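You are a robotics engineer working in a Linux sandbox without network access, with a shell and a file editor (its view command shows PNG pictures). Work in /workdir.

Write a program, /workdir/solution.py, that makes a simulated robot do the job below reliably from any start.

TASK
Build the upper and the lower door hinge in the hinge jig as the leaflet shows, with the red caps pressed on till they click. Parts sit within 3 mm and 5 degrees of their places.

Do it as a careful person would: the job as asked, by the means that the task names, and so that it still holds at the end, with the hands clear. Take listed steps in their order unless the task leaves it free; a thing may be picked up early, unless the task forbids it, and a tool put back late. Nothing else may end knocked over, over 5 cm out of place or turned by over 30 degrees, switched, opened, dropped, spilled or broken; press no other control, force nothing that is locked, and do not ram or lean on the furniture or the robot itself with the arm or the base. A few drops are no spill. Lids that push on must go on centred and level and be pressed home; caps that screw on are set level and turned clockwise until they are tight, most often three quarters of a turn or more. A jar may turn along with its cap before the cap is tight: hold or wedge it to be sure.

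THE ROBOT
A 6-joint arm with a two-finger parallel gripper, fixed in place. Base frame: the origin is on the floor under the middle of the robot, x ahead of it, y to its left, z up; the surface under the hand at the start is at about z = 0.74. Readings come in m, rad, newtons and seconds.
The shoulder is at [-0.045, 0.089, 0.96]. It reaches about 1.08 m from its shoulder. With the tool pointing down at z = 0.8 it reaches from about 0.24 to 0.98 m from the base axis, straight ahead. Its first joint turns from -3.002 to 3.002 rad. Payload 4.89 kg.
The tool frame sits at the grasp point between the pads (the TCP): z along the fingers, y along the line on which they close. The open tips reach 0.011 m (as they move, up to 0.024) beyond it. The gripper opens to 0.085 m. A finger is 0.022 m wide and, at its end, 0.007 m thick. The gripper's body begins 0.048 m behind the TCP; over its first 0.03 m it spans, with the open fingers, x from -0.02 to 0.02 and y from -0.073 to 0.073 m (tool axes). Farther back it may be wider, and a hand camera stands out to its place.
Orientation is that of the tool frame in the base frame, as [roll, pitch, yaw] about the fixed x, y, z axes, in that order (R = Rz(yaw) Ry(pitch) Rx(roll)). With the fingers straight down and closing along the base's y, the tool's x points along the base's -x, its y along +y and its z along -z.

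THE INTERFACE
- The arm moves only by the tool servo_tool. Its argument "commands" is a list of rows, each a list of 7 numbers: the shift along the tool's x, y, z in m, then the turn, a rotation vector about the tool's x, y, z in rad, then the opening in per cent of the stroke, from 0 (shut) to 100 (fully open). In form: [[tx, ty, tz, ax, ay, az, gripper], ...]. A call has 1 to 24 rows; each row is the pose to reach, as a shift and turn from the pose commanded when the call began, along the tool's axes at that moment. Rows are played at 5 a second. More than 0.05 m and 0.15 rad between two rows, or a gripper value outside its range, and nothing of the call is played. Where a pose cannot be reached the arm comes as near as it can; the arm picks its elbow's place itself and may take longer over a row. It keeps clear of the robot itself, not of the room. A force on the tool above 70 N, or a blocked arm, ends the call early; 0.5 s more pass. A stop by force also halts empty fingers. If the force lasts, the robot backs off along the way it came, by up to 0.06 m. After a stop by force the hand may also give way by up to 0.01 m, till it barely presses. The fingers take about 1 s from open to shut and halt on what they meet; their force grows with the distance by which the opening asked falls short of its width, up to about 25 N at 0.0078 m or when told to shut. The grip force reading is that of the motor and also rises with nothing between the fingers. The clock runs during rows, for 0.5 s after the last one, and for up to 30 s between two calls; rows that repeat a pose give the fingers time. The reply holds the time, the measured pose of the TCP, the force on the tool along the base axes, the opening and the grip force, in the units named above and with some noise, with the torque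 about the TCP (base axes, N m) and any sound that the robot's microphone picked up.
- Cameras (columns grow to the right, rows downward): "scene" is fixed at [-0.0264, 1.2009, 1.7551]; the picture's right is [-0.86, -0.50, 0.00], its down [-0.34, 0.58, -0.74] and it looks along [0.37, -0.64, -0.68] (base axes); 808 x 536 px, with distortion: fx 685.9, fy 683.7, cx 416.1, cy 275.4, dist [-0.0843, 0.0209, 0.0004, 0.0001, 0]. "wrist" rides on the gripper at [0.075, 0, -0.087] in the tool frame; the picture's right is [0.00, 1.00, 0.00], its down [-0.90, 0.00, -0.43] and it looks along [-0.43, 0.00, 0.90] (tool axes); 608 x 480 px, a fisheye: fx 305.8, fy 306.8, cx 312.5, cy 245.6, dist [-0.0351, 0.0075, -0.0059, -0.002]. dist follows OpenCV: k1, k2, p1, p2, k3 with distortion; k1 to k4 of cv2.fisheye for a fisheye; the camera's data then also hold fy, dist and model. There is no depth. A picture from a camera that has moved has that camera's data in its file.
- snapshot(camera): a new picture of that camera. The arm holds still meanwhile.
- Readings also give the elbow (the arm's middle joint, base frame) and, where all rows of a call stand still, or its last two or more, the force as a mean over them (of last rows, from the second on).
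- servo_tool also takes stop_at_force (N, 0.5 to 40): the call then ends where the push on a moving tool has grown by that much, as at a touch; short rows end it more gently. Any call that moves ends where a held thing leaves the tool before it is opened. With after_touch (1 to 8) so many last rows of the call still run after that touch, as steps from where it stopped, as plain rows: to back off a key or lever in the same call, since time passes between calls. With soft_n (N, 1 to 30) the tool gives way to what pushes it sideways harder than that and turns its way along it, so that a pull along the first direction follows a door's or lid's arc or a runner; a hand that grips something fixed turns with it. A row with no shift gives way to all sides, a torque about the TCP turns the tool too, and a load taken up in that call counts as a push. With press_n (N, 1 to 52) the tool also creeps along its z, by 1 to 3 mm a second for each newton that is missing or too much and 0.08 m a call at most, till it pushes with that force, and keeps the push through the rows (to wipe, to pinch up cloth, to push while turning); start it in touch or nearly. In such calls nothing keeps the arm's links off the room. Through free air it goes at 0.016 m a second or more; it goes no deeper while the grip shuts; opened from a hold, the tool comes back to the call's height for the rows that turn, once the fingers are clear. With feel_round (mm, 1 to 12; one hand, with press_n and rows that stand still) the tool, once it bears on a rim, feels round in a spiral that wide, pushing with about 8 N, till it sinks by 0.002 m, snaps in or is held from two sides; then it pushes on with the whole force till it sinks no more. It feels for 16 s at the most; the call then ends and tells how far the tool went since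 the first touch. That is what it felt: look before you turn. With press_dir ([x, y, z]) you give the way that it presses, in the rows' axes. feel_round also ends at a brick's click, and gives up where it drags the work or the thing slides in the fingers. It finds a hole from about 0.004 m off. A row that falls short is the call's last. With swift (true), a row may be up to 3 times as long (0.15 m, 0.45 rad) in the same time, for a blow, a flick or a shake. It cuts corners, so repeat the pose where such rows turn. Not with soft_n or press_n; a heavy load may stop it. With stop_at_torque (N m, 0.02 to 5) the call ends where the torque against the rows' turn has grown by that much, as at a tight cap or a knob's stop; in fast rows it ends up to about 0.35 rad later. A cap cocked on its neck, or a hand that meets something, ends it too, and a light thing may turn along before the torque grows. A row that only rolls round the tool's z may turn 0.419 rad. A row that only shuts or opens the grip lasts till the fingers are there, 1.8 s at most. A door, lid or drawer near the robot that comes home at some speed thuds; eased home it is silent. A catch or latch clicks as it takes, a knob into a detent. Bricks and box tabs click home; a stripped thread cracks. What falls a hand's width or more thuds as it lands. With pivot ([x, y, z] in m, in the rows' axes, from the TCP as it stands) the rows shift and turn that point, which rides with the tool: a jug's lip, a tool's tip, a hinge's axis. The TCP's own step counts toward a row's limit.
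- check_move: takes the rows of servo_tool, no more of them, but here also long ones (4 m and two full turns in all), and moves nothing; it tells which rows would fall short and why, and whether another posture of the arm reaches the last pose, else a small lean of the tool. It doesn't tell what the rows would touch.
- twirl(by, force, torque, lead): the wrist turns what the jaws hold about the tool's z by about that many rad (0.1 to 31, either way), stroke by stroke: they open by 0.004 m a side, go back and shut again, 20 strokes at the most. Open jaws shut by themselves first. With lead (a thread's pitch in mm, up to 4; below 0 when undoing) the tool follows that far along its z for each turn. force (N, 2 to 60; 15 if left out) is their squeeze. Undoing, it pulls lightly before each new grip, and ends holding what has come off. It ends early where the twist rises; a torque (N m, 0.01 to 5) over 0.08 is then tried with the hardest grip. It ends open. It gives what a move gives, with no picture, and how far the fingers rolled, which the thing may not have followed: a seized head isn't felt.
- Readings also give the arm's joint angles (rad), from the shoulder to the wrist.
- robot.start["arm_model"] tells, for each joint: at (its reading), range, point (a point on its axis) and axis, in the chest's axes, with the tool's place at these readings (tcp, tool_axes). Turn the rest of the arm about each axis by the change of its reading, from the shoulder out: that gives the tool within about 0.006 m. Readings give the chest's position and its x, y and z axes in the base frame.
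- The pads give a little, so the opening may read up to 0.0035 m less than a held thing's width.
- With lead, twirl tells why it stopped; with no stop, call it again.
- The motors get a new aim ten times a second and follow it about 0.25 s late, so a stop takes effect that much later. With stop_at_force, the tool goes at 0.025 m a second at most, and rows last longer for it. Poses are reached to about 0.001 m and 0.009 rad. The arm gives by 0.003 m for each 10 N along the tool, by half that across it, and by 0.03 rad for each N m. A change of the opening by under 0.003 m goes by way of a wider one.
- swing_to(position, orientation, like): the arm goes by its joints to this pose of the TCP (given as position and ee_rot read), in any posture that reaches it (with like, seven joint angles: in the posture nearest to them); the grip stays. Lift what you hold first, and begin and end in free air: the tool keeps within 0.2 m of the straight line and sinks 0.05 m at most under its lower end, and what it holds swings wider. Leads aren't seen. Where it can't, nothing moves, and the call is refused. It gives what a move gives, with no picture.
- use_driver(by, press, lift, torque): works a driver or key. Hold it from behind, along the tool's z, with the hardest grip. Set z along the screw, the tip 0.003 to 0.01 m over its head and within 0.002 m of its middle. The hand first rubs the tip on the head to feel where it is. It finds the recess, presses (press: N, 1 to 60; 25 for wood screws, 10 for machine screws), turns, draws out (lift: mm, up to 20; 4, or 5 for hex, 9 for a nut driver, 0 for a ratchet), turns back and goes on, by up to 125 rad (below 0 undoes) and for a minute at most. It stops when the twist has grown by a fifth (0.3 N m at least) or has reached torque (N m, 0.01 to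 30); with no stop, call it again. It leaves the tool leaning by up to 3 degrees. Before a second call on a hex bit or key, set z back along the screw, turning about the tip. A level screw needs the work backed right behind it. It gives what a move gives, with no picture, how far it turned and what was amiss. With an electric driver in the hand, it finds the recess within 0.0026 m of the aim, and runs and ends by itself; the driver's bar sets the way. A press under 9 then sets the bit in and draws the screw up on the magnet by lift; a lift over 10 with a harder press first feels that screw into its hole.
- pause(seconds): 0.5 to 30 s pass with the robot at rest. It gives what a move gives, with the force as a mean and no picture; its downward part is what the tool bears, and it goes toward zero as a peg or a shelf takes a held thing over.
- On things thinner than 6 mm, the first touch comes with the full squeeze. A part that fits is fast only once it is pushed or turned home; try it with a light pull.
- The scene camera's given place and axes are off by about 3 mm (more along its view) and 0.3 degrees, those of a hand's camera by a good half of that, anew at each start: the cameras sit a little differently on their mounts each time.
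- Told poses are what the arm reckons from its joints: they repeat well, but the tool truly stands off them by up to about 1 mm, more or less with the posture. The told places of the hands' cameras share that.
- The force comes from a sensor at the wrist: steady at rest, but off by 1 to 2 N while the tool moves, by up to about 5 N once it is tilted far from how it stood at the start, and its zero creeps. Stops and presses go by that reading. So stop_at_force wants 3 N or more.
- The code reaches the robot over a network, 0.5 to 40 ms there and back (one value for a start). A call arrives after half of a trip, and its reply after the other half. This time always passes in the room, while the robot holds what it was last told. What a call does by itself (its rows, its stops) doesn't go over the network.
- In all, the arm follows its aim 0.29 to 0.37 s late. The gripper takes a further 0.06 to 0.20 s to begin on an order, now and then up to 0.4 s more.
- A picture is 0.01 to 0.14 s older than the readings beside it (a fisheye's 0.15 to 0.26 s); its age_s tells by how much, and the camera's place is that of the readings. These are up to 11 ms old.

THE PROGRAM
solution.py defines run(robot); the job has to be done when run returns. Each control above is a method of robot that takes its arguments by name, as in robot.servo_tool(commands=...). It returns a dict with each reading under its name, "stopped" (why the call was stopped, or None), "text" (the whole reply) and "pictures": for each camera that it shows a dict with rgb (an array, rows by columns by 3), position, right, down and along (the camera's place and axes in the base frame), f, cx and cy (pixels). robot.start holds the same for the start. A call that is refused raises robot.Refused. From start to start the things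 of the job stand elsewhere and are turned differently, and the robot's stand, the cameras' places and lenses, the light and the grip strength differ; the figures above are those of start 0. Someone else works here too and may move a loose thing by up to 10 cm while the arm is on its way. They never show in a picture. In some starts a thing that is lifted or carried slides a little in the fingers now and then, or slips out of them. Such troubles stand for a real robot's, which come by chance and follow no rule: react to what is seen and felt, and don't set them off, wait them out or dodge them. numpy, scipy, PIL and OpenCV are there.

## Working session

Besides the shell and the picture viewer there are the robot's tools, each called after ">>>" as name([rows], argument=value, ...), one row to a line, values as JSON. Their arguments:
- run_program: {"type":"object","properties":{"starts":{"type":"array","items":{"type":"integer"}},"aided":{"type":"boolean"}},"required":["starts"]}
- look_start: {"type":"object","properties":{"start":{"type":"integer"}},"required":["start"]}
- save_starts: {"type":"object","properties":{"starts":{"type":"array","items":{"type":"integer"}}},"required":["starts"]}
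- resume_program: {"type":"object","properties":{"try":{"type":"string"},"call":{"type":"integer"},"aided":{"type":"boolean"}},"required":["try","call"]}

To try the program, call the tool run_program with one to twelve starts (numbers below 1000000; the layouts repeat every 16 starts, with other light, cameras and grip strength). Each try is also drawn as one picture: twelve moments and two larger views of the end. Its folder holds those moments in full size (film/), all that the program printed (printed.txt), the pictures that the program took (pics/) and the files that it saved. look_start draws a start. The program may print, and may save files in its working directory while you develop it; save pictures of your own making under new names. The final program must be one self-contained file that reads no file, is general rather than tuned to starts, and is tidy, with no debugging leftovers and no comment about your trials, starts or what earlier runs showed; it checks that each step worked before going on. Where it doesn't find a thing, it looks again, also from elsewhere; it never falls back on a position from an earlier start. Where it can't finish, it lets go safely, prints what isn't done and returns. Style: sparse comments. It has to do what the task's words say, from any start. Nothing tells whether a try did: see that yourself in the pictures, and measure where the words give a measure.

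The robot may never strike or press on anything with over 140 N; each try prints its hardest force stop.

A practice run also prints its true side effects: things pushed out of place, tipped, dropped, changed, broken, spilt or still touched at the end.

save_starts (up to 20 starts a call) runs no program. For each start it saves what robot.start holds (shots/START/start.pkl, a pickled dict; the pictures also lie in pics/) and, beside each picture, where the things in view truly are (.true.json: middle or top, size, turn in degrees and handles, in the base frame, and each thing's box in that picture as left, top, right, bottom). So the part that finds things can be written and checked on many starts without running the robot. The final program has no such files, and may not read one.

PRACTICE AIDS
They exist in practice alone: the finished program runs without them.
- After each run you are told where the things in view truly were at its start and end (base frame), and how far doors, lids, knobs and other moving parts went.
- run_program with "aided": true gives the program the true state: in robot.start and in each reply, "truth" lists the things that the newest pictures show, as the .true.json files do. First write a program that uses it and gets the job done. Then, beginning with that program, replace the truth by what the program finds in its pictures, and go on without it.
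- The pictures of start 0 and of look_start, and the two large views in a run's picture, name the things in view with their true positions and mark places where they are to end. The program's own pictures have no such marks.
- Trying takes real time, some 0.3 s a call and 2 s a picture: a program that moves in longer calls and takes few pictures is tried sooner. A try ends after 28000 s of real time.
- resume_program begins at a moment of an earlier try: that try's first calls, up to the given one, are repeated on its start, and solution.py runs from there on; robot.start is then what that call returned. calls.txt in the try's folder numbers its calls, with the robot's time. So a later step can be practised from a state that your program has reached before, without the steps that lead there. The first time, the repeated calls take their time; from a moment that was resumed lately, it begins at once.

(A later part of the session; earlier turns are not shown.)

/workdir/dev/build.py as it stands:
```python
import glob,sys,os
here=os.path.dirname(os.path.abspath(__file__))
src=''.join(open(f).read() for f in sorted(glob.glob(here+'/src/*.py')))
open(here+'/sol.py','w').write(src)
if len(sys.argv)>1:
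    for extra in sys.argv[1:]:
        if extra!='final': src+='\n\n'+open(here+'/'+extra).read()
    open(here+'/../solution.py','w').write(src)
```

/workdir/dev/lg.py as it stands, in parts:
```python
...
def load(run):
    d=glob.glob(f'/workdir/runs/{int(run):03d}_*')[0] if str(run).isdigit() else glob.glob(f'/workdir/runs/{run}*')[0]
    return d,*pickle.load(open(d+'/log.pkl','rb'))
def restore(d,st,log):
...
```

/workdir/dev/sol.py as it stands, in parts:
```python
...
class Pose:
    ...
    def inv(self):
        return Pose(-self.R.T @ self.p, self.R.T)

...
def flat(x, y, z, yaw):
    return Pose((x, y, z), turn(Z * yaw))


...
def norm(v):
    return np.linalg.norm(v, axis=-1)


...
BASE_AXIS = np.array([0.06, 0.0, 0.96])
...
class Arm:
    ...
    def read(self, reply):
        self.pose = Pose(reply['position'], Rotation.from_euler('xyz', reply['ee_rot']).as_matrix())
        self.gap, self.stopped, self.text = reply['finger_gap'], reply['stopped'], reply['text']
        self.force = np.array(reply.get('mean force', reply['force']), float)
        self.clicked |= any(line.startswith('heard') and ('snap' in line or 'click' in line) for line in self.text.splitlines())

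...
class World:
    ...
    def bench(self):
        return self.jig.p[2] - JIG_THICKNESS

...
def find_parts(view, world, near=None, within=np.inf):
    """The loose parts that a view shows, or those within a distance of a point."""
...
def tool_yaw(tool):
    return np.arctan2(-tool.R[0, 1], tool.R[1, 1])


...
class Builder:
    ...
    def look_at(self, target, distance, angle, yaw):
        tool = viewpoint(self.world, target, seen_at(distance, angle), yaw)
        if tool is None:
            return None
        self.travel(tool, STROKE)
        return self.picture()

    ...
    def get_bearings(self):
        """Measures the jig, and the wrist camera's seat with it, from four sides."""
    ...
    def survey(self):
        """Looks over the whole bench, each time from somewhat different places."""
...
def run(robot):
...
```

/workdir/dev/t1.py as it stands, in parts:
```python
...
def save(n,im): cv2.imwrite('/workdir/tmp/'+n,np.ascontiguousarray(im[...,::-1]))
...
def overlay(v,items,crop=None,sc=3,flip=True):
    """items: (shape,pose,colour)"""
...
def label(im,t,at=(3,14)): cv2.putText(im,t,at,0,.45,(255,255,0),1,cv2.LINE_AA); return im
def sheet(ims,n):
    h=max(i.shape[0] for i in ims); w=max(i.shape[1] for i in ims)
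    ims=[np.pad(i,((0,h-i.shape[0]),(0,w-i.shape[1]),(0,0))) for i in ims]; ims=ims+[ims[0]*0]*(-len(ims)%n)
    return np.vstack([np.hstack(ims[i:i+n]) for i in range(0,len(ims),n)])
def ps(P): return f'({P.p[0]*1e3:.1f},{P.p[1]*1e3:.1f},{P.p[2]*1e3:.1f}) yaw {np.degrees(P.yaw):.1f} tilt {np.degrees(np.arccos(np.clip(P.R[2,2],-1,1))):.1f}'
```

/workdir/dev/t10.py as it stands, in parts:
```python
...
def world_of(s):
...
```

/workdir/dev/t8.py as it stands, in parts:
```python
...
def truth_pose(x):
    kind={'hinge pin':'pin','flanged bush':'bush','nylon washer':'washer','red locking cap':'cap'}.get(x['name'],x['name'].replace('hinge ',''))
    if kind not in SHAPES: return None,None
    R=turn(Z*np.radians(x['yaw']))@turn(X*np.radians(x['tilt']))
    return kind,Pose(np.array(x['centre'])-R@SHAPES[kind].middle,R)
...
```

```bash
cd /workdir/dev; python lg.py 6 52 94 .6 | sed -E 's/; (flanged|red|nylon|long leaf|short leaf|peg|blue)[^;]*//g' | cut -c1-260
```

```text
52 t101 rows12  [507.9 564.6 903.3] [-1.799e+02 -1.000e-01 -1.116e+02] f [-0.1, 0.2, 0.1] gap 85.3  
53 snap look_at | pin [580 205 791] y-88 t0; pin [579 340 791] y-106 t0
54 t103 rows10  [752.8 557.2 903.1] [-179.9    0.2  -51.4] f [0.0, 0.2, -0.4] gap 85.3  
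55 snap look_at | pin [580 205 791] y-88 t0; pin [579 340 791] y-106 t0
56 t108 rows16  [750.8 223.7 947.7] [-166.     4.1  -90.6] f [0.2, 0.2, 0.3] gap 85.3  
57 snap look_at | pin [580 205 791] y-88 t0; short bracket [ 581 -184  760] y66 t0; pin [579 340 791] y-106 t0; long bracket [645 -48 760] y-31 t0; leaflet [816 197 873] y-90 t0
58 t111 rows13  [796.9 -95.3 901. ] [ 179.9    0.  -110.9] f [0.0, 0.6, 0.2] gap 85.3  
59 snap look_at | pin [580 205 791] y-88 t0; short bracket [ 581 -184  760] y66 t0; pin [579 340 791] y-106 t0; long bracket [645 -48 760] y-31 t0; leaflet [816 197 873] y-90 t0
60 t113 rows9  [507.2 -94.3 900.8] [ 1.799e+02 -1.000e-01 -1.114e+02] f [0.1, -0.2, -0.2] gap 85.3  
61 snap look_at | pin [580 205 791] y-88 t0; short bracket [ 581 -184  760] y66 t0; pin [579 340 791] y-106 t0; long bracket [645 -48 760] y-31 t0; leaflet [816 197 873] y-90 t0
62 t116 rows10  [477.3 235.3 902.3] [ 179.9    0.  -111.4] f [0.2, 0.1, 0.1] gap 85.3  
63 snap look_at | pin [580 205 791] y-88 t0; short bracket [ 581 -184  760] y66 t0; pin [579 340 791] y-106 t0; long bracket [645 -48 760] y-31 t0; leaflet [816 197 873] y-90 t0
64 t143 rows21  [539.6  10.3 878.9] [179.8  -0.2  89.6] f [-0.5, 0.2, 0.2] gap 85.3  
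65 t147 rows17  [ 514.3 -154.1  863.3] [-1.798e+02  1.000e-01 -2.350e+01] f [-0.6, 0.3, 0.0] gap 85.3  
66 snap look_at | pin [580 205 791] y-88 t0; short bracket [ 581 -184  760] y66 t0; pin [579 340 791] y-106 t0; long bracket [645 -48 760] y-31 t0
67 t153 rows5  [ 538.1 -165.1  941.7] [-1.798e+02 -1.000e-01 -2.350e+01] f [-0.1, 0.6, -0.4] gap 85.3  
68 snap look_at | pin [580 205 791] y-88 t0; short bracket [ 581 -184  760] y66 t0; pin [579 340 791] y-106 t0; long bracket [645 -48 760] y-31 t0
69 t159 rows19  [ 592.7 -231.4  941.8] [-179.9    0.   102.3] f [-0.1, 0.2, 0.0] gap 85.3  
70 snap look_at | pin [580 205 791] y-88 t0; short bracket [ 581 -184  760] y66 t0; pin [579 340 791] y-106 t0; long bracket [645 -48 760] y-31 t0
71 t168 rows10  [ 650.5 -214.6  864. ] [-1.800e+02 -1.000e-01  1.566e+02] f [-0.4, 0.3, -0.2] gap 85.3  
72 snap look_at | pin [580 205 791] y-88 t0; short bracket [ 581 -184  760] y66 t0; pin [579 340 791] y-106 t0; long bracket [645 -48 760] y-31 t0; leaflet [816 197 873] y-90 t0
73 t176 rows4  [ 596.5 -190.5  820.2] [-179.7    0.2  156.6] f [-0.1, 0.2, 0.2] gap 41.6  
74 snap take | pin [580 205 791] y-88 t0; short bracket [ 581 -184  760] y66 t0; pin [579 340 791] y-106 t0; long bracket [645 -48 760] y-31 t0; leaflet [816 197 873] y-90 t0
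75 t177 rows2  [ 596.1 -190.5  811.7] [180.   -0.2 156.6] f [-0.3, 0.4, 0.1] gap 41.6  
76 t179 rows3 {'stop_at_force': 6} [ 595.5 -190.3  764.9] [180.   -0.2 156.6] f [0.0, 0.2, 0.3] gap 41.6  
77 t181 rows3  [ 595.5 -190.3  765. ] [180.   -0.2 156.6] f [0.1, 0.4, 0.2] gap 28.9  
78 t183 rows7  [ 595.3 -190.6  870.8] [1.800e+02 1.000e-01 1.566e+02] f [-0.1, 0.2, -3.2] gap 28.9  
79 t188 rows21  [334.9 572.7 870.3] [ 179.7    0.2 -179.9] f [-0.5, -0.1, -2.3] gap 28.9  
80 t190 rows6  [335.3 572.7 785.6] [1.799e+02 1.000e-01 1.800e+02] f [1.1, 0.7, 1.3] gap 28.9  
81 snap measure_load | pin [557 228 762] y-142 t95; short bracket [313 573 771] y90 t30; pin [579 340 791] y-106 t0
82 t191 rows3  [339.2 572.5 780. ] [179.9  -8.3 180. ] f [0.0, 1.4, 0.3] gap 28.9  
83 t194 rows7 {'stop_at_force': 5} [338.8 572.4 768.2] [179.8  -8.3 180. ] f [0.3, 0.9, 0.4] gap 28.9  
84 t195 rows3  [338.9 572.7 767.3] [179.8  -8.3 180. ] f [-0.1, 0.4, -0.1] gap 41.6  
85 t197 rows6  [338.4 572.1 868.9] [179.8  -8.3 180. ] f [-0.3, 0.8, -0.2] gap 41.6  
86 t202 rows21  [256.9 573.9 864.5] [179.2   0.8 -22.4] f [0.1, 0.4, -0.5] gap 84.8  
87 t204 rows5  [245.3 572.9 863.6] [180.    0.    0.2] f [-0.1, 0.3, -0.2] gap 84.8  
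88 snap look_at | pin [557 228 762] y-142 t95; short bracket [321 572 760] y90 t0; pin [579 340 791] y-106 t0
89 t206 rows4  [292.6 572.7 816.9] [180.    0.    0.2] f [-0.1, 0.6, 0.3] gap 69.9  
90 snap take | pin [557 228 762] y-142 t95; short bracket [321 572 760] y90 t0; pin [579 340 791] y-106 t0
91 t207 rows2  [292.6 572.7 809.6] [180.    0.    0.2] f [-0.3, 0.2, 0.2] gap 69.9  
92 t209 rows2 {'stop_at_force': 6} [292.1 572.4 778.3] [180.    0.    0.2] f [-0.2, 0.1, 0.3] gap 69.9  
93 t210 rows3  [292.1 572.5 778.4] [179.7  -0.2   0.2] f [-0.1, -0.1, -0.2] gap 55.9  
94 t213 rows7  [292.1 572.8 882.1] [ 1.796e+02 -1.000e-01  2.000e-01] f [-0.1, 0.5, -2.7] gap 55.9  
```

```bash
cd /workdir/dev; cat > t13.py <<'E'
from lg import *
from t8 import truth_pose
import time
d,log,views,start=load(sys.argv[1]); ims=[]
for c in map(int,sys.argv[2:]):
    st=[v for v in views if v['call']==c][0]; v,w=restore(d,st,log)
    t=time.time(); F=find_parts(v,w); print(c,st['by'],f'{time.time()-t:.1f}s')
    for p in F: print('   ',p.kind,p.rest,ps(Pose(p.middle,p.pose.R)),f'q{p.quality:.2f} d{p.distance:.2f}')
    ims.append(label(overlay(v,[(p.shape,p.pose,(255,0,255)) for p in F],None,1),str(c)))
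save('a.png',sheet(ims,3))
E
python t13.py 6 14 17 19 66 68 70
```

```text
Traceback (most recent call last):
  File "/workdir/dev/t13.py", line 6, in <module>
    st=[v for v in views if v['call']==c][0]; v,w=restore(d,st,log)
       ~~~~~~~~~~~~~~~~~~~~~~~~~~~~~~~~~~^^^
IndexError: list index out of range
```

View /workdir/tmp/a.png

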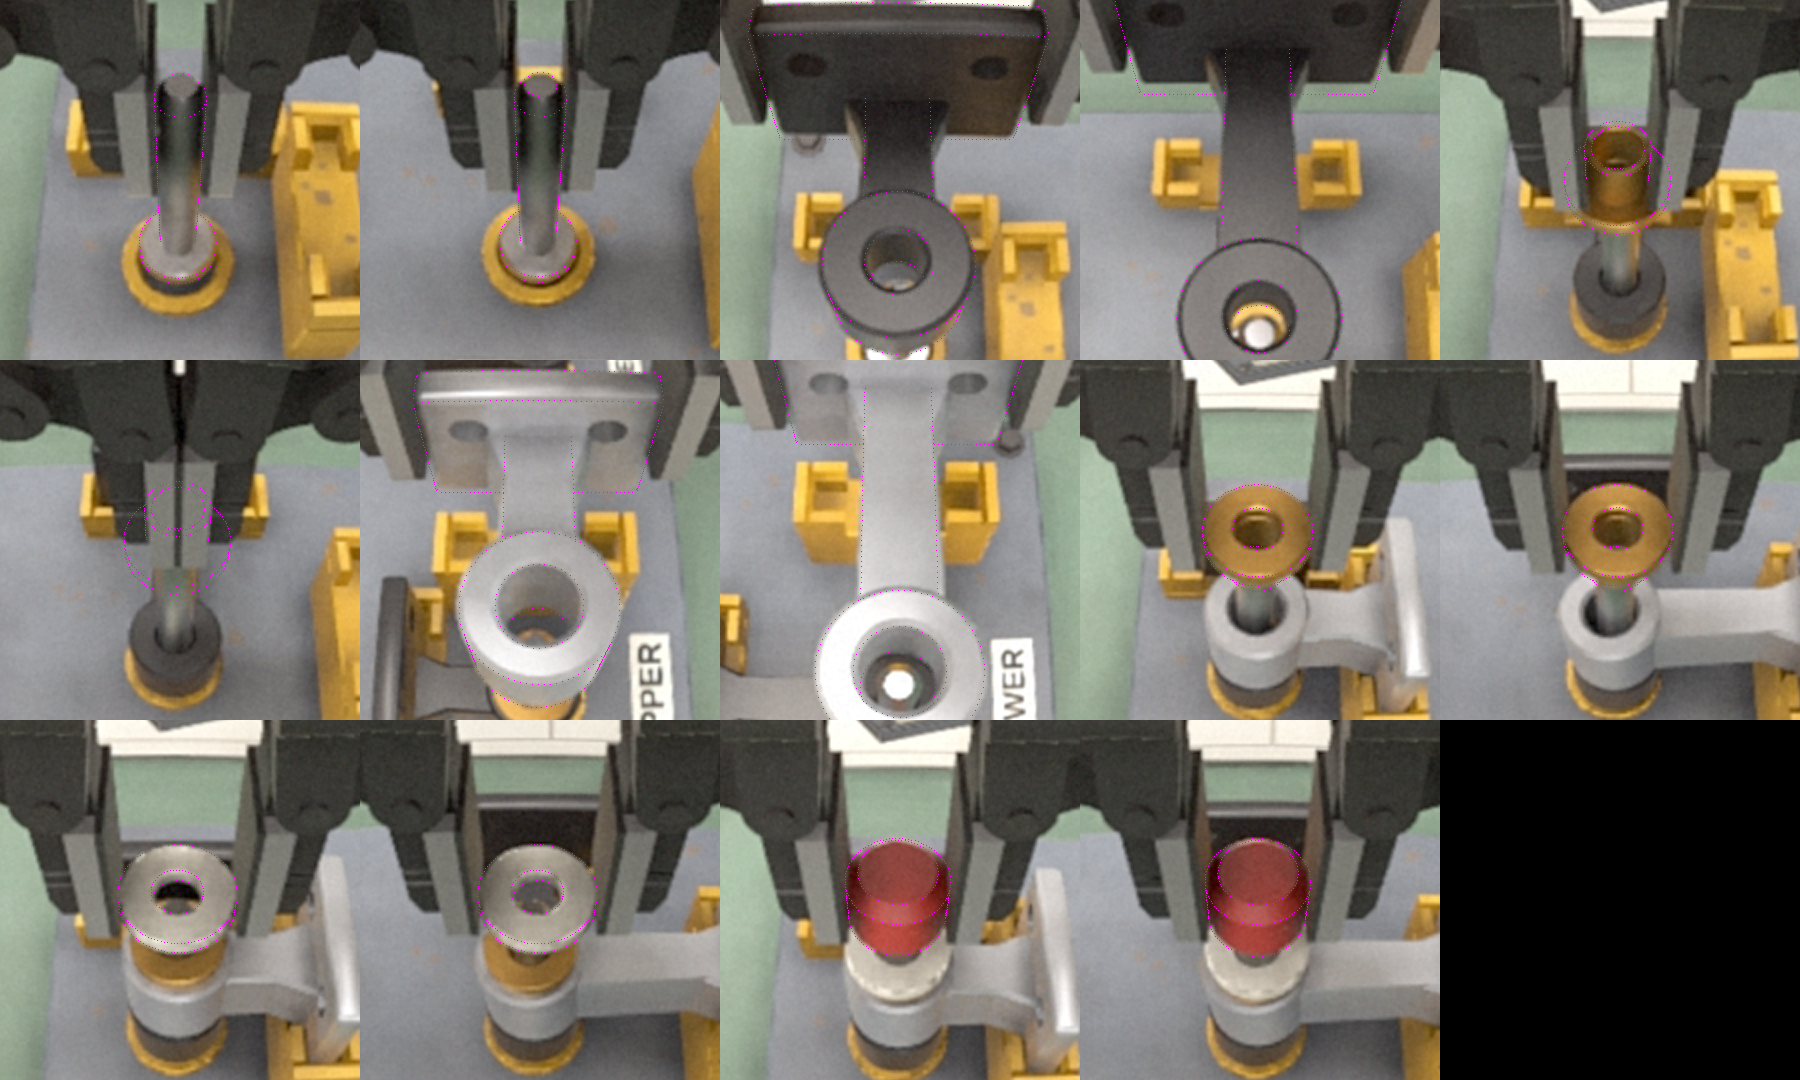

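```bash
cd /workdir/dev; python -c "
from lg import *
d,log,views,start=load(6); print([(v['call'],v['by'][:4]) for v in views][:45])"; python t13.py 6 17 19 21 66 68 70
```

```text
[(2, 'look'), (4, 'look'), (6, 'look'), (8, 'look'), (11, 'look'), (13, 'look'), (15, 'look'), (17, 'look'), (19, 'look'), (21, 'look'), (23, 'look'), (25, 'take'), (31, 'meas'), (36, 'chec'), (38, 'look'), (40, 'take'), (46, 'meas'), (51, 'chec'), (53, 'look'), (55, 'look'), (57, 'look'), (59, 'look'), (61, 'look'), (63, 'look'), (66, 'look'), (68, 'look'), (70, 'look'), (72, 'look'), (74, 'take'), (81, 'meas'), (88, 'look'), (90, 'take'), (97, 'meas'), (104, 'chec'), (106, 'look'), (108, 'take'), (114, 'meas'), (121, 'chec'), (123, 'look'), (125, 'take'), (131, 'meas'), (136, 'chec'), (138, 'look'), (140, 'take'), (146, 'meas')]
17 look_at 12.4s
    long leaf 3 (980.5,-95.2,759.0) yaw 175.8 tilt 91.1 q0.69 d0.42
    pin 1 (932.5,-47.4,748.8) yaw 82.2 tilt 95.1 q0.64 d0.37
    pin 1 (705.3,259.6,748.1) yaw 177.6 tilt 96.2 q0.64 d0.42
    long leaf 3 (959.5,-178.1,761.6) yaw -54.9 tilt 81.2 q0.52 d0.38
    short leaf 2 (931.1,-279.9,770.0) yaw 78.4 tilt 88.7 q0.66 d0.42
    cap 0 (877.8,-334.9,748.7) yaw 0.0 tilt 0.0 q0.83 d0.44
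    bush 0 (679.3,-299.2,748.7) yaw -0.0 tilt 0.0 q0.61 d0.38
    pin 0 (564.5,-260.8,777.7) yaw 0.0 tilt 0.0 q0.65 d0.38
19 look_at 17.9s
    long bracket 0 (336.5,-379.1,760.5) yaw -29.8 tilt 0.0 q0.87 d0.46
    pin 1 (709.0,306.8,748.6) yaw -128.8 tilt 95.4 q0.54 d0.52Traceback (most recent call last):
  File "/workdir/dev/t13.py", line 6, in <module>
    st=[v for v in views if v['call']==c][0]; v,w=restore(d,st,log)
                                                  ~~~~~~~^^^^^^^^^^
  File "/workdir/dev/lg.py", line 10, in restore
    pic=dict(log[st['call']-1][2]['pictures'][st['cam']]); pic['rgb']=np.array(Image.open(f"{d}/pics/{st['call']:03d}_{st['cam']}.png"))
                                                                               ~~~~~~~~~~^^^^^^^^^^^^^^^^^^^^^^^^^^^^^^^^^^^^^^^^^^^^^^
    fp = builtins.open(filename, "rb")
FileNotFoundError: [Errno 2] No such file or directory: '/workdir/runs/006_start0/pics/021_wrist.png'
```

```bash
cd /workdir/runs/006_start0; ls; ls pics | head -30; ls pics | wc -l; head -14 calls.txt | cut -c1-150; du -sh .
```

```text
calls.txt
film
film.png
log.pkl
pics
printed.txt
solution.py
000_scene.json
000_scene.png
000_wrist.json
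000_wrist.png
002_wrist.json
002_wrist.png
005_wrist.json
005_wrist.png
007_wrist.json
007_wrist.png
010_wrist.json
010_wrist.png
014_wrist.json
014_wrist.png
017_wrist.json
017_wrist.png
019_wrist.json
019_wrist.png
022_wrist.json
022_wrist.png
024_wrist.json
024_wrist.png
027_wrist.json
027_wrist.png
030_wrist.json
030_wrist.png
032_wrist.json
032_wrist.png
040_wrist.json
040_wrist.png
270
1 4.4 s servo_tool
2 4.4 s snapshot
3 8.0 s servo_tool
4 8.0 s snapshot
5 11.5 s servo_tool
6 11.5 s snapshot
7 15.0 s servo_tool
8 15.0 s snapshot
9 20.4 s servo_tool
10 22.5 s servo_tool
11 22.5 s snapshot
12 25.8 s servo_tool
13 25.8 s snapshot
14 29.1 s servo_tool
64M	.
```

```bash
cd /workdir/dev; python - <<'E'
s=open('lg.py').read()
s=s.replace('''pic['rgb']=np.array(Image.open(f"{d}/pics/{st['call']:03d}_{st['cam']}.png"))''','''files=sorted((f for f in glob.glob(d+'/pics/*.png') if '/000_' not in f),key=lambda f:int(f.split('/')[-1].split('_')[0]))
    pic['rgb']=np.array(Image.open(files[sum(n=='snapshot' for n,_,_ in log[:st['call']-1])]))''').replace("[st['cam']]); files","[st['cam']])\n    files")
open('lg.py','w').write(s)
E
python t13.py 6 17 19 21 66 68 70
```

```text
17 look_at 9.4s
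    long bracket 0 (645.5,-48.8,760.6) yaw -31.7 tilt 0.0 q0.76 d0.30
    long bracket 0 (573.3,-180.3,760.5) yaw 64.8 tilt 0.0 q0.83 d0.34
    pin 1 (724.5,20.0,748.6) yaw -90.1 tilt 95.4 q0.58 d0.28
    pin 1 (662.5,-16.6,748.5) yaw -31.7 tilt 95.5 q0.64 d0.28
    pin 0 (703.0,-27.6,777.7) yaw -0.0 tilt 0.0 q0.56 d0.29
    washer 0 (699.5,-21.6,742.7) yaw -0.0 tilt 0.0 q0.58 d0.29
19 look_at 4.4s
    long bracket 0 (644.9,-48.7,760.4) yaw -31.3 tilt 0.0 q0.87 d0.37
    pin 1 (694.9,430.4,747.6) yaw -18.6 tilt 96.9 q0.53 d0.64
    long leaf 0 (347.8,-54.9,758.5) yaw 30.2 tilt 0.0 q0.63 d0.29
    short leaf 0 (446.2,90.4,758.4) yaw -147.5 tilt 0.0 q0.79 d0.33
    long bracket 0 (591.1,-188.4,760.3) yaw 66.5 tilt 0.1 q0.94 d0.38
    short leaf 1 (809.7,444.1,754.6) yaw -139.5 tilt 167.5 q0.60 d0.69
    pin 1 (723.2,20.4,749.3) yaw -93.8 tilt 94.3 q0.72 d0.42
    cap 1 (482.0,401.6,748.7) yaw -180.0 tilt 180.0 q0.66 d0.54
    pin 1 (722.8,360.2,749.4) yaw 93.0 tilt 94.1 q0.62 d0.62
21 look_at 4.8s
    short leaf 0 (446.4,92.1,758.3) yaw -147.6 tilt 0.0 q0.78 d0.34
    short bracket 0 (581.9,-182.3,760.5) yaw 68.2 tilt 0.0 q0.75 d0.59
    long leaf 0 (348.1,-51.5,758.5) yaw 30.2 tilt 0.0 q0.78 d0.45
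    long bracket 0 (644.5,-46.4,760.5) yaw -32.2 tilt 0.0 q0.88 d0.52
    washer 0 (652.0,637.6,752.7) yaw -0.0 tilt 0.0 q0.71 d0.54
    bush 1 (573.5,470.9,758.7) yaw -180.0 tilt 180.0 q0.68 d0.38
    cap 0 (483.3,405.9,748.7) yaw -0.0 tilt 0.0 q0.81 d0.34
    bush 1 (574.8,523.2,758.7) yaw -180.0 tilt 180.0 q0.80 d0.41
    cap 2 (370.4,357.0,751.9) yaw 99.3 tilt 88.7 q0.57 d0.29
    bush 0 (482.2,608.8,748.7) yaw 0.0 tilt 0.0 q0.63 d0.46
    bush 0 (400.6,445.4,748.6) yaw 0.0 tilt 0.0 q0.71 d0.34
    bush 1 (639.2,570.8,758.7) yaw 180.0 tilt 180.0 q0.71 d0.48
    pin 0 (355.7,508.2,777.6) yaw -0.0 tilt 0.0 q0.89 d0.37
    pin 0 (499.2,728.6,777.7) yaw -0.0 tilt 0.0 q0.85 d0.55
    washer 0 (735.4,398.4,742.7) yaw 0.0 tilt 0.0 q0.52 d0.48
66 look_at 5.1s
    long bracket 0 (645.5,-48.2,760.1) yaw -31.6 tilt 0.1 q0.88 d0.25
    pin 1 (554.8,-173.0,745.9) yaw -111.5 tilt 99.5 q0.65 d0.21
    short leaf 0 (582.1,-184.8,758.4) yaw 69.2 tilt 0.0 q0.58 d0.21
    long leaf 0 (348.2,-55.7,758.5) yaw 31.5 tilt 0.0 q0.78 d0.32
68 look_at 1.9s
    long bracket 0 (645.7,-48.0,760.5) yaw -31.7 tilt 0.0 q0.80 d0.32
    long leaf 0 (348.5,-54.8,758.4) yaw 29.9 tilt 0.0 q0.84 d0.40
    short leaf 0 (580.7,-183.8,758.5) yaw 67.8 tilt 0.0 q0.66 d0.29
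    cap 0 (483.6,405.7,748.6) yaw 0.0 tilt 0.0 q0.79 d0.68
    bush 1 (551.4,417.8,748.6) yaw -180.0 tilt 180.0 q0.63 d0.67
70 look_at 2.8s
    long bracket 0 (645.3,-48.7,760.6) yaw -31.4 tilt 0.0 q0.70 d0.31
    short bracket 0 (581.7,-184.3,760.7) yaw 66.5 tilt 0.0 q0.80 d0.29
    pin 1 (321.4,-57.5,748.7) yaw -31.8 tilt 95.2 q0.66 d0.37
```

View /workdir/tmp/a.png

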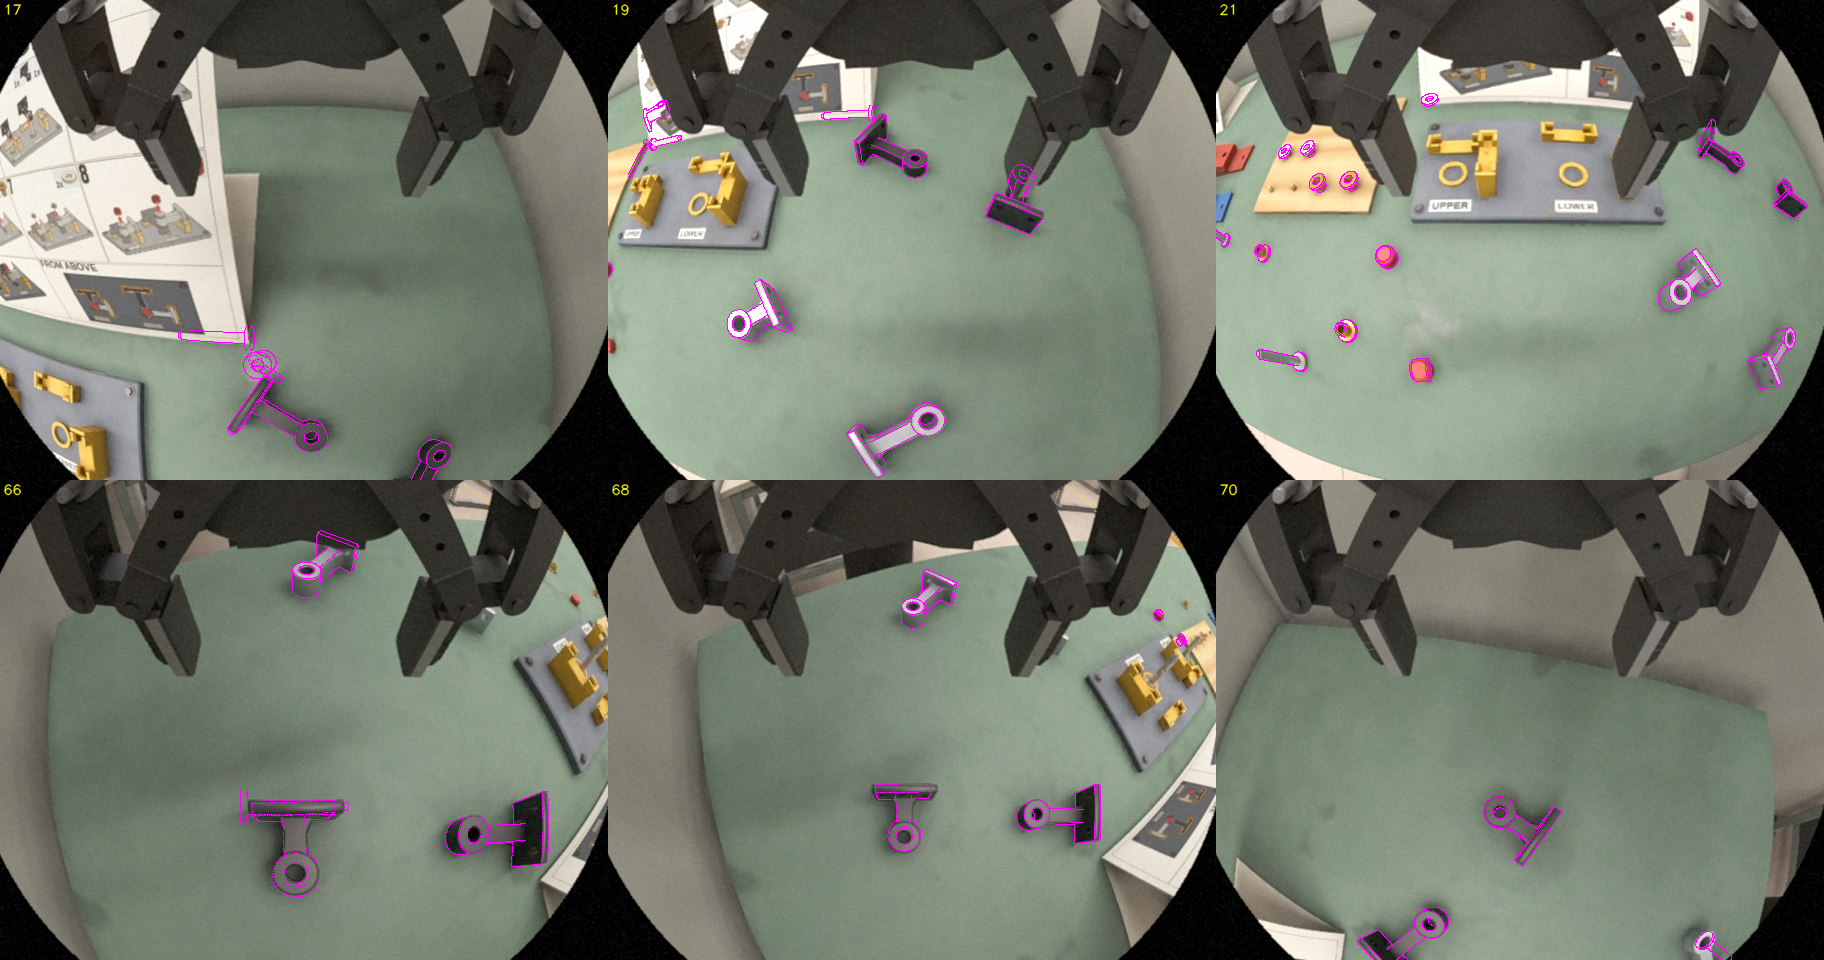

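```bash
cd /workdir/dev
cat t10.py | head -30; python - <<'E'
from t1 import *
import json
from t8 import truth_pose
im=np.full((520,1300,3),255,np.uint8)
col={'pin':(0,0,0),'bush':(200,150,0),'washer':(0,200,200),'cap':(255,0,0),'bracket':(0,0,255),'leaf':(0,160,0)}
for s in range(16):
    T={}
    for c in ('scene','wrist'):
        for x in json.load(open(f'../shots/{s}/pics/000_{c}.true.json'))['things']: T[x['name'],tuple(x.get('centre',x.get('top')))]=x
    if s==0: print({k[0] for k in T})
    j=[x for x in T.values() if 'jig' in x['name']]
    if not j: print(s,'nojig'); continue
    J=flat(*j[0]['centre'],np.radians(j[0]['yaw']))
    J=J@Pose((-.0325,-.0177,0))
    f=lambda p:(int(650+J.inv()(p)[0]*1e3),int(200-J.inv()(p)[1]*1e3))
    cv2.circle(im,f(BASE_AXIS*1),4,(255,0,255),-1)
    for x in T.values():
        k,P=truth_pose(x)
        if k: cv2.circle(im,f(x['centre']),3,col[k.split()[-1]],-1)
        elif x['name'] in('peg board','leaflet'): cv2.drawMarker(im,f(x['centre']),(120,60,0),0,8)
cv2.rectangle(im,(540,112),(825,253),(0,0,0))
save('a.png',im)
E
```

```text
from t1 import *
from t8 import truth_pose
import json,time,sys,glob
def world_of(s):
    d=pickle.load(open(f'../shots/{s}/start.pkl','rb')); sv=View(d['pictures']['scene'])
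    J,q=find_jig([sv])
    if s==8: J=J@flat(0.065,0.035,0,np.pi)
    W=World(J); W.board,_=find_board([sv],J); W.leaflet,_=find_leaflet([sv],J)
    T=[]
    for c in ('scene','wrist'):
        for x in json.load(open(f'../shots/{s}/pics/000_{c}.true.json'))['things']:
            if not any(x['centre']==y['centre'] for y in T): T.append(x)
    for x in T:
        k,P=truth_pose(x)
        if x['name']=='peg board': W.board=flat(*x['centre'][:2],.74,np.radians(x['yaw']))
        if k is None: continue
        rest={0:0,180:1}.get(x['tilt'],1)
        P=flat(*x['centre'][:2],max(.74,x['foot_top_z'][0]),np.radians(x['yaw']-90*(x['tilt']==95)))@RESTS[k][rest]
        W.loose.append(Part(k,rest,P))
    return W,tool_of(d)
def lean(t): return round(np.degrees(np.arccos(np.clip(-t.R[2,2],-1,1))))
if __name__=='__main__':
  for s in map(int,sys.argv[1:] or range(16)):
    W,tool=world_of(s); out=[]; t0=time.time()
    for name,goal,ledge in goals(W.jig):
        c=sorted([p for p in W.loose if p.kind==goal.kind],key=lambda p:p.rest!=goal.rest)
        if not c: out.append(name[:6]+':none'); W.built.append(goal); continue
        p=c[0]
        for k in range(3):
            pl=plan_transfer(W,p,goal,ledge)
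{'hinge pin', 'long hinge bracket', 'short hinge leaf', 'short hinge bracket', 'nylon washer', 'flanged bush', 'long hinge leaf', 'red locking cap'}
0 nojig
1 nojig
2 nojig
3 nojig
4 nojig
5 nojig
6 nojig
7 nojig
8 nojig
9 nojig
10 nojig
11 nojig
12 nojig
13 nojig
14 nojig
15 nojig
```

View /workdir/tmp/a.png

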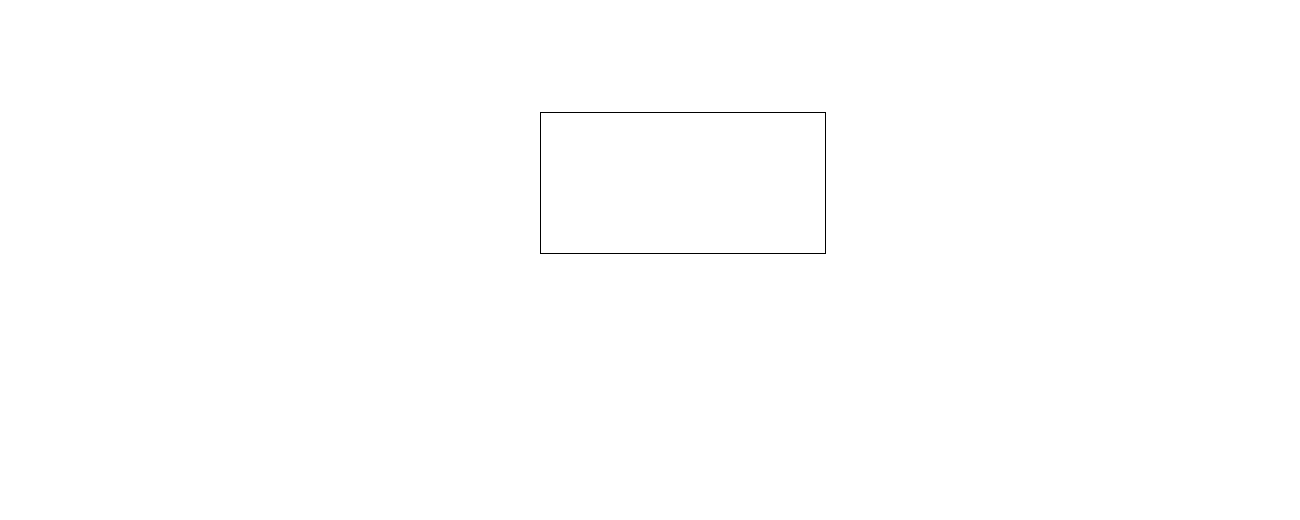

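```bash
cd /workdir/dev; python - <<'E'
from t10 import *
im=np.full((520,1300,3),255,np.uint8)
col={'pin':(0,0,0),'bush':(200,150,0),'washer':(0,200,200),'cap':(255,0,0),'bracket':(0,0,255),'leaf':(0,160,0)}
Ws=[]
for s in range(16):
    W,t=world_of(s); J=W.jig; Ws.append((W.jig.p,W.jig.R))
    f=lambda p:(int(650+J.inv()(p)[0]*1e3),int(150-J.inv()(p)[1]*1e3*.7))
    cv2.putText(im,str(s),f(BASE_AXIS*1),0,.4,(255,0,255))
    for p in W.loose: cv2.circle(im,f(p.middle),3,col[p.kind.split()[-1]],-1)
    for o in (W.board,W.leaflet): cv2.drawMarker(im,f(o.p),(120,60,0),0,8)
    print(s,len(W.loose),end='; ')
cv2.rectangle(im,(540,88),(825,187),(0,0,0))
save('a.png',im)
E
```

```text
0 14; 1 14; 2 14; 3 14; 4 14; 5 14; 6 14; 7 14; 8 14; 9 14; 10 14; 11 14; 12 14; 13 14; 14 14; 15 14; 
```

View /workdir/tmp/a.png

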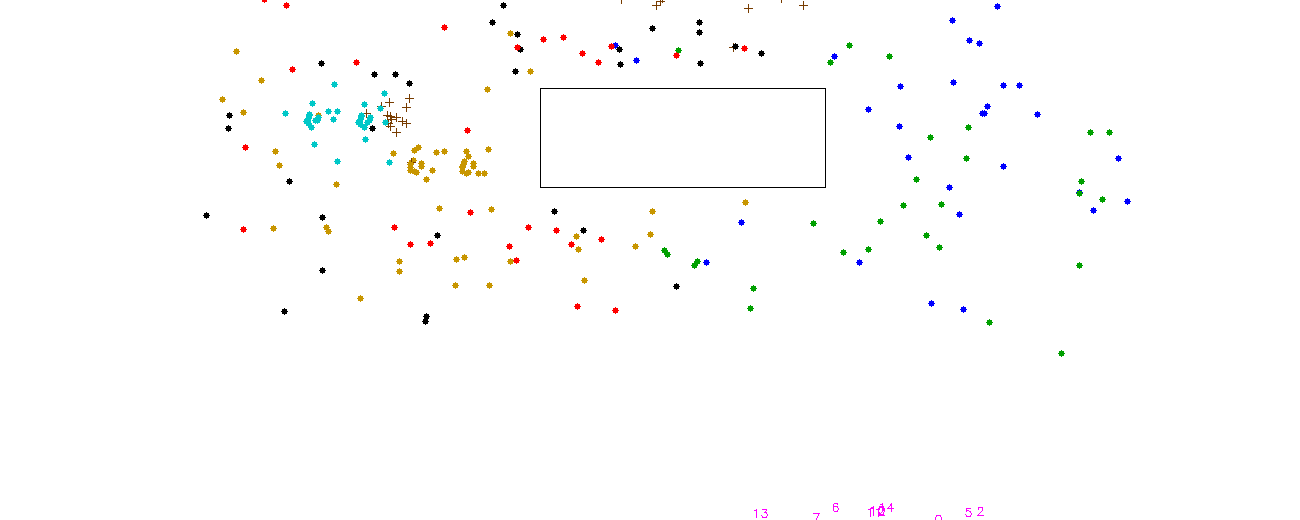

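```bash
cd /workdir/dev; cat > collect.py <<'E'
def _collect(robot):
    b=Builder(robot); b.get_bearings()
    b.notice=lambda *a: []
    b.survey()
    T={}
    for n,k,r in _LOG:
        for t in r.get('truth',[]):
            if any(w in t['name'] for w in('pin','bush','washer','cap','bracket','leaf')) and t['name']!='leaflet':
                T[t['name'],tuple(np.round(t['centre'][:2],2))]=np.array(t['centre'])
    todo=list(T.values()); rng=np.random.default_rng(1); seen=[]
    while todo:
        todo.sort(key=lambda p:norm(p-b.arm.pose.p)); p=todo.pop(0)
        if any(norm(p-q)<.06 for q in seen): continue
        seen.append(p)
        try: b.look_at(p,.19,0,tool_yaw(b.arm.aim)+rng.uniform(-.8,.8))
        except Trouble: pass
_run=_collect
E
python build.py spy.py collect.py
```

```text
(no output)
```

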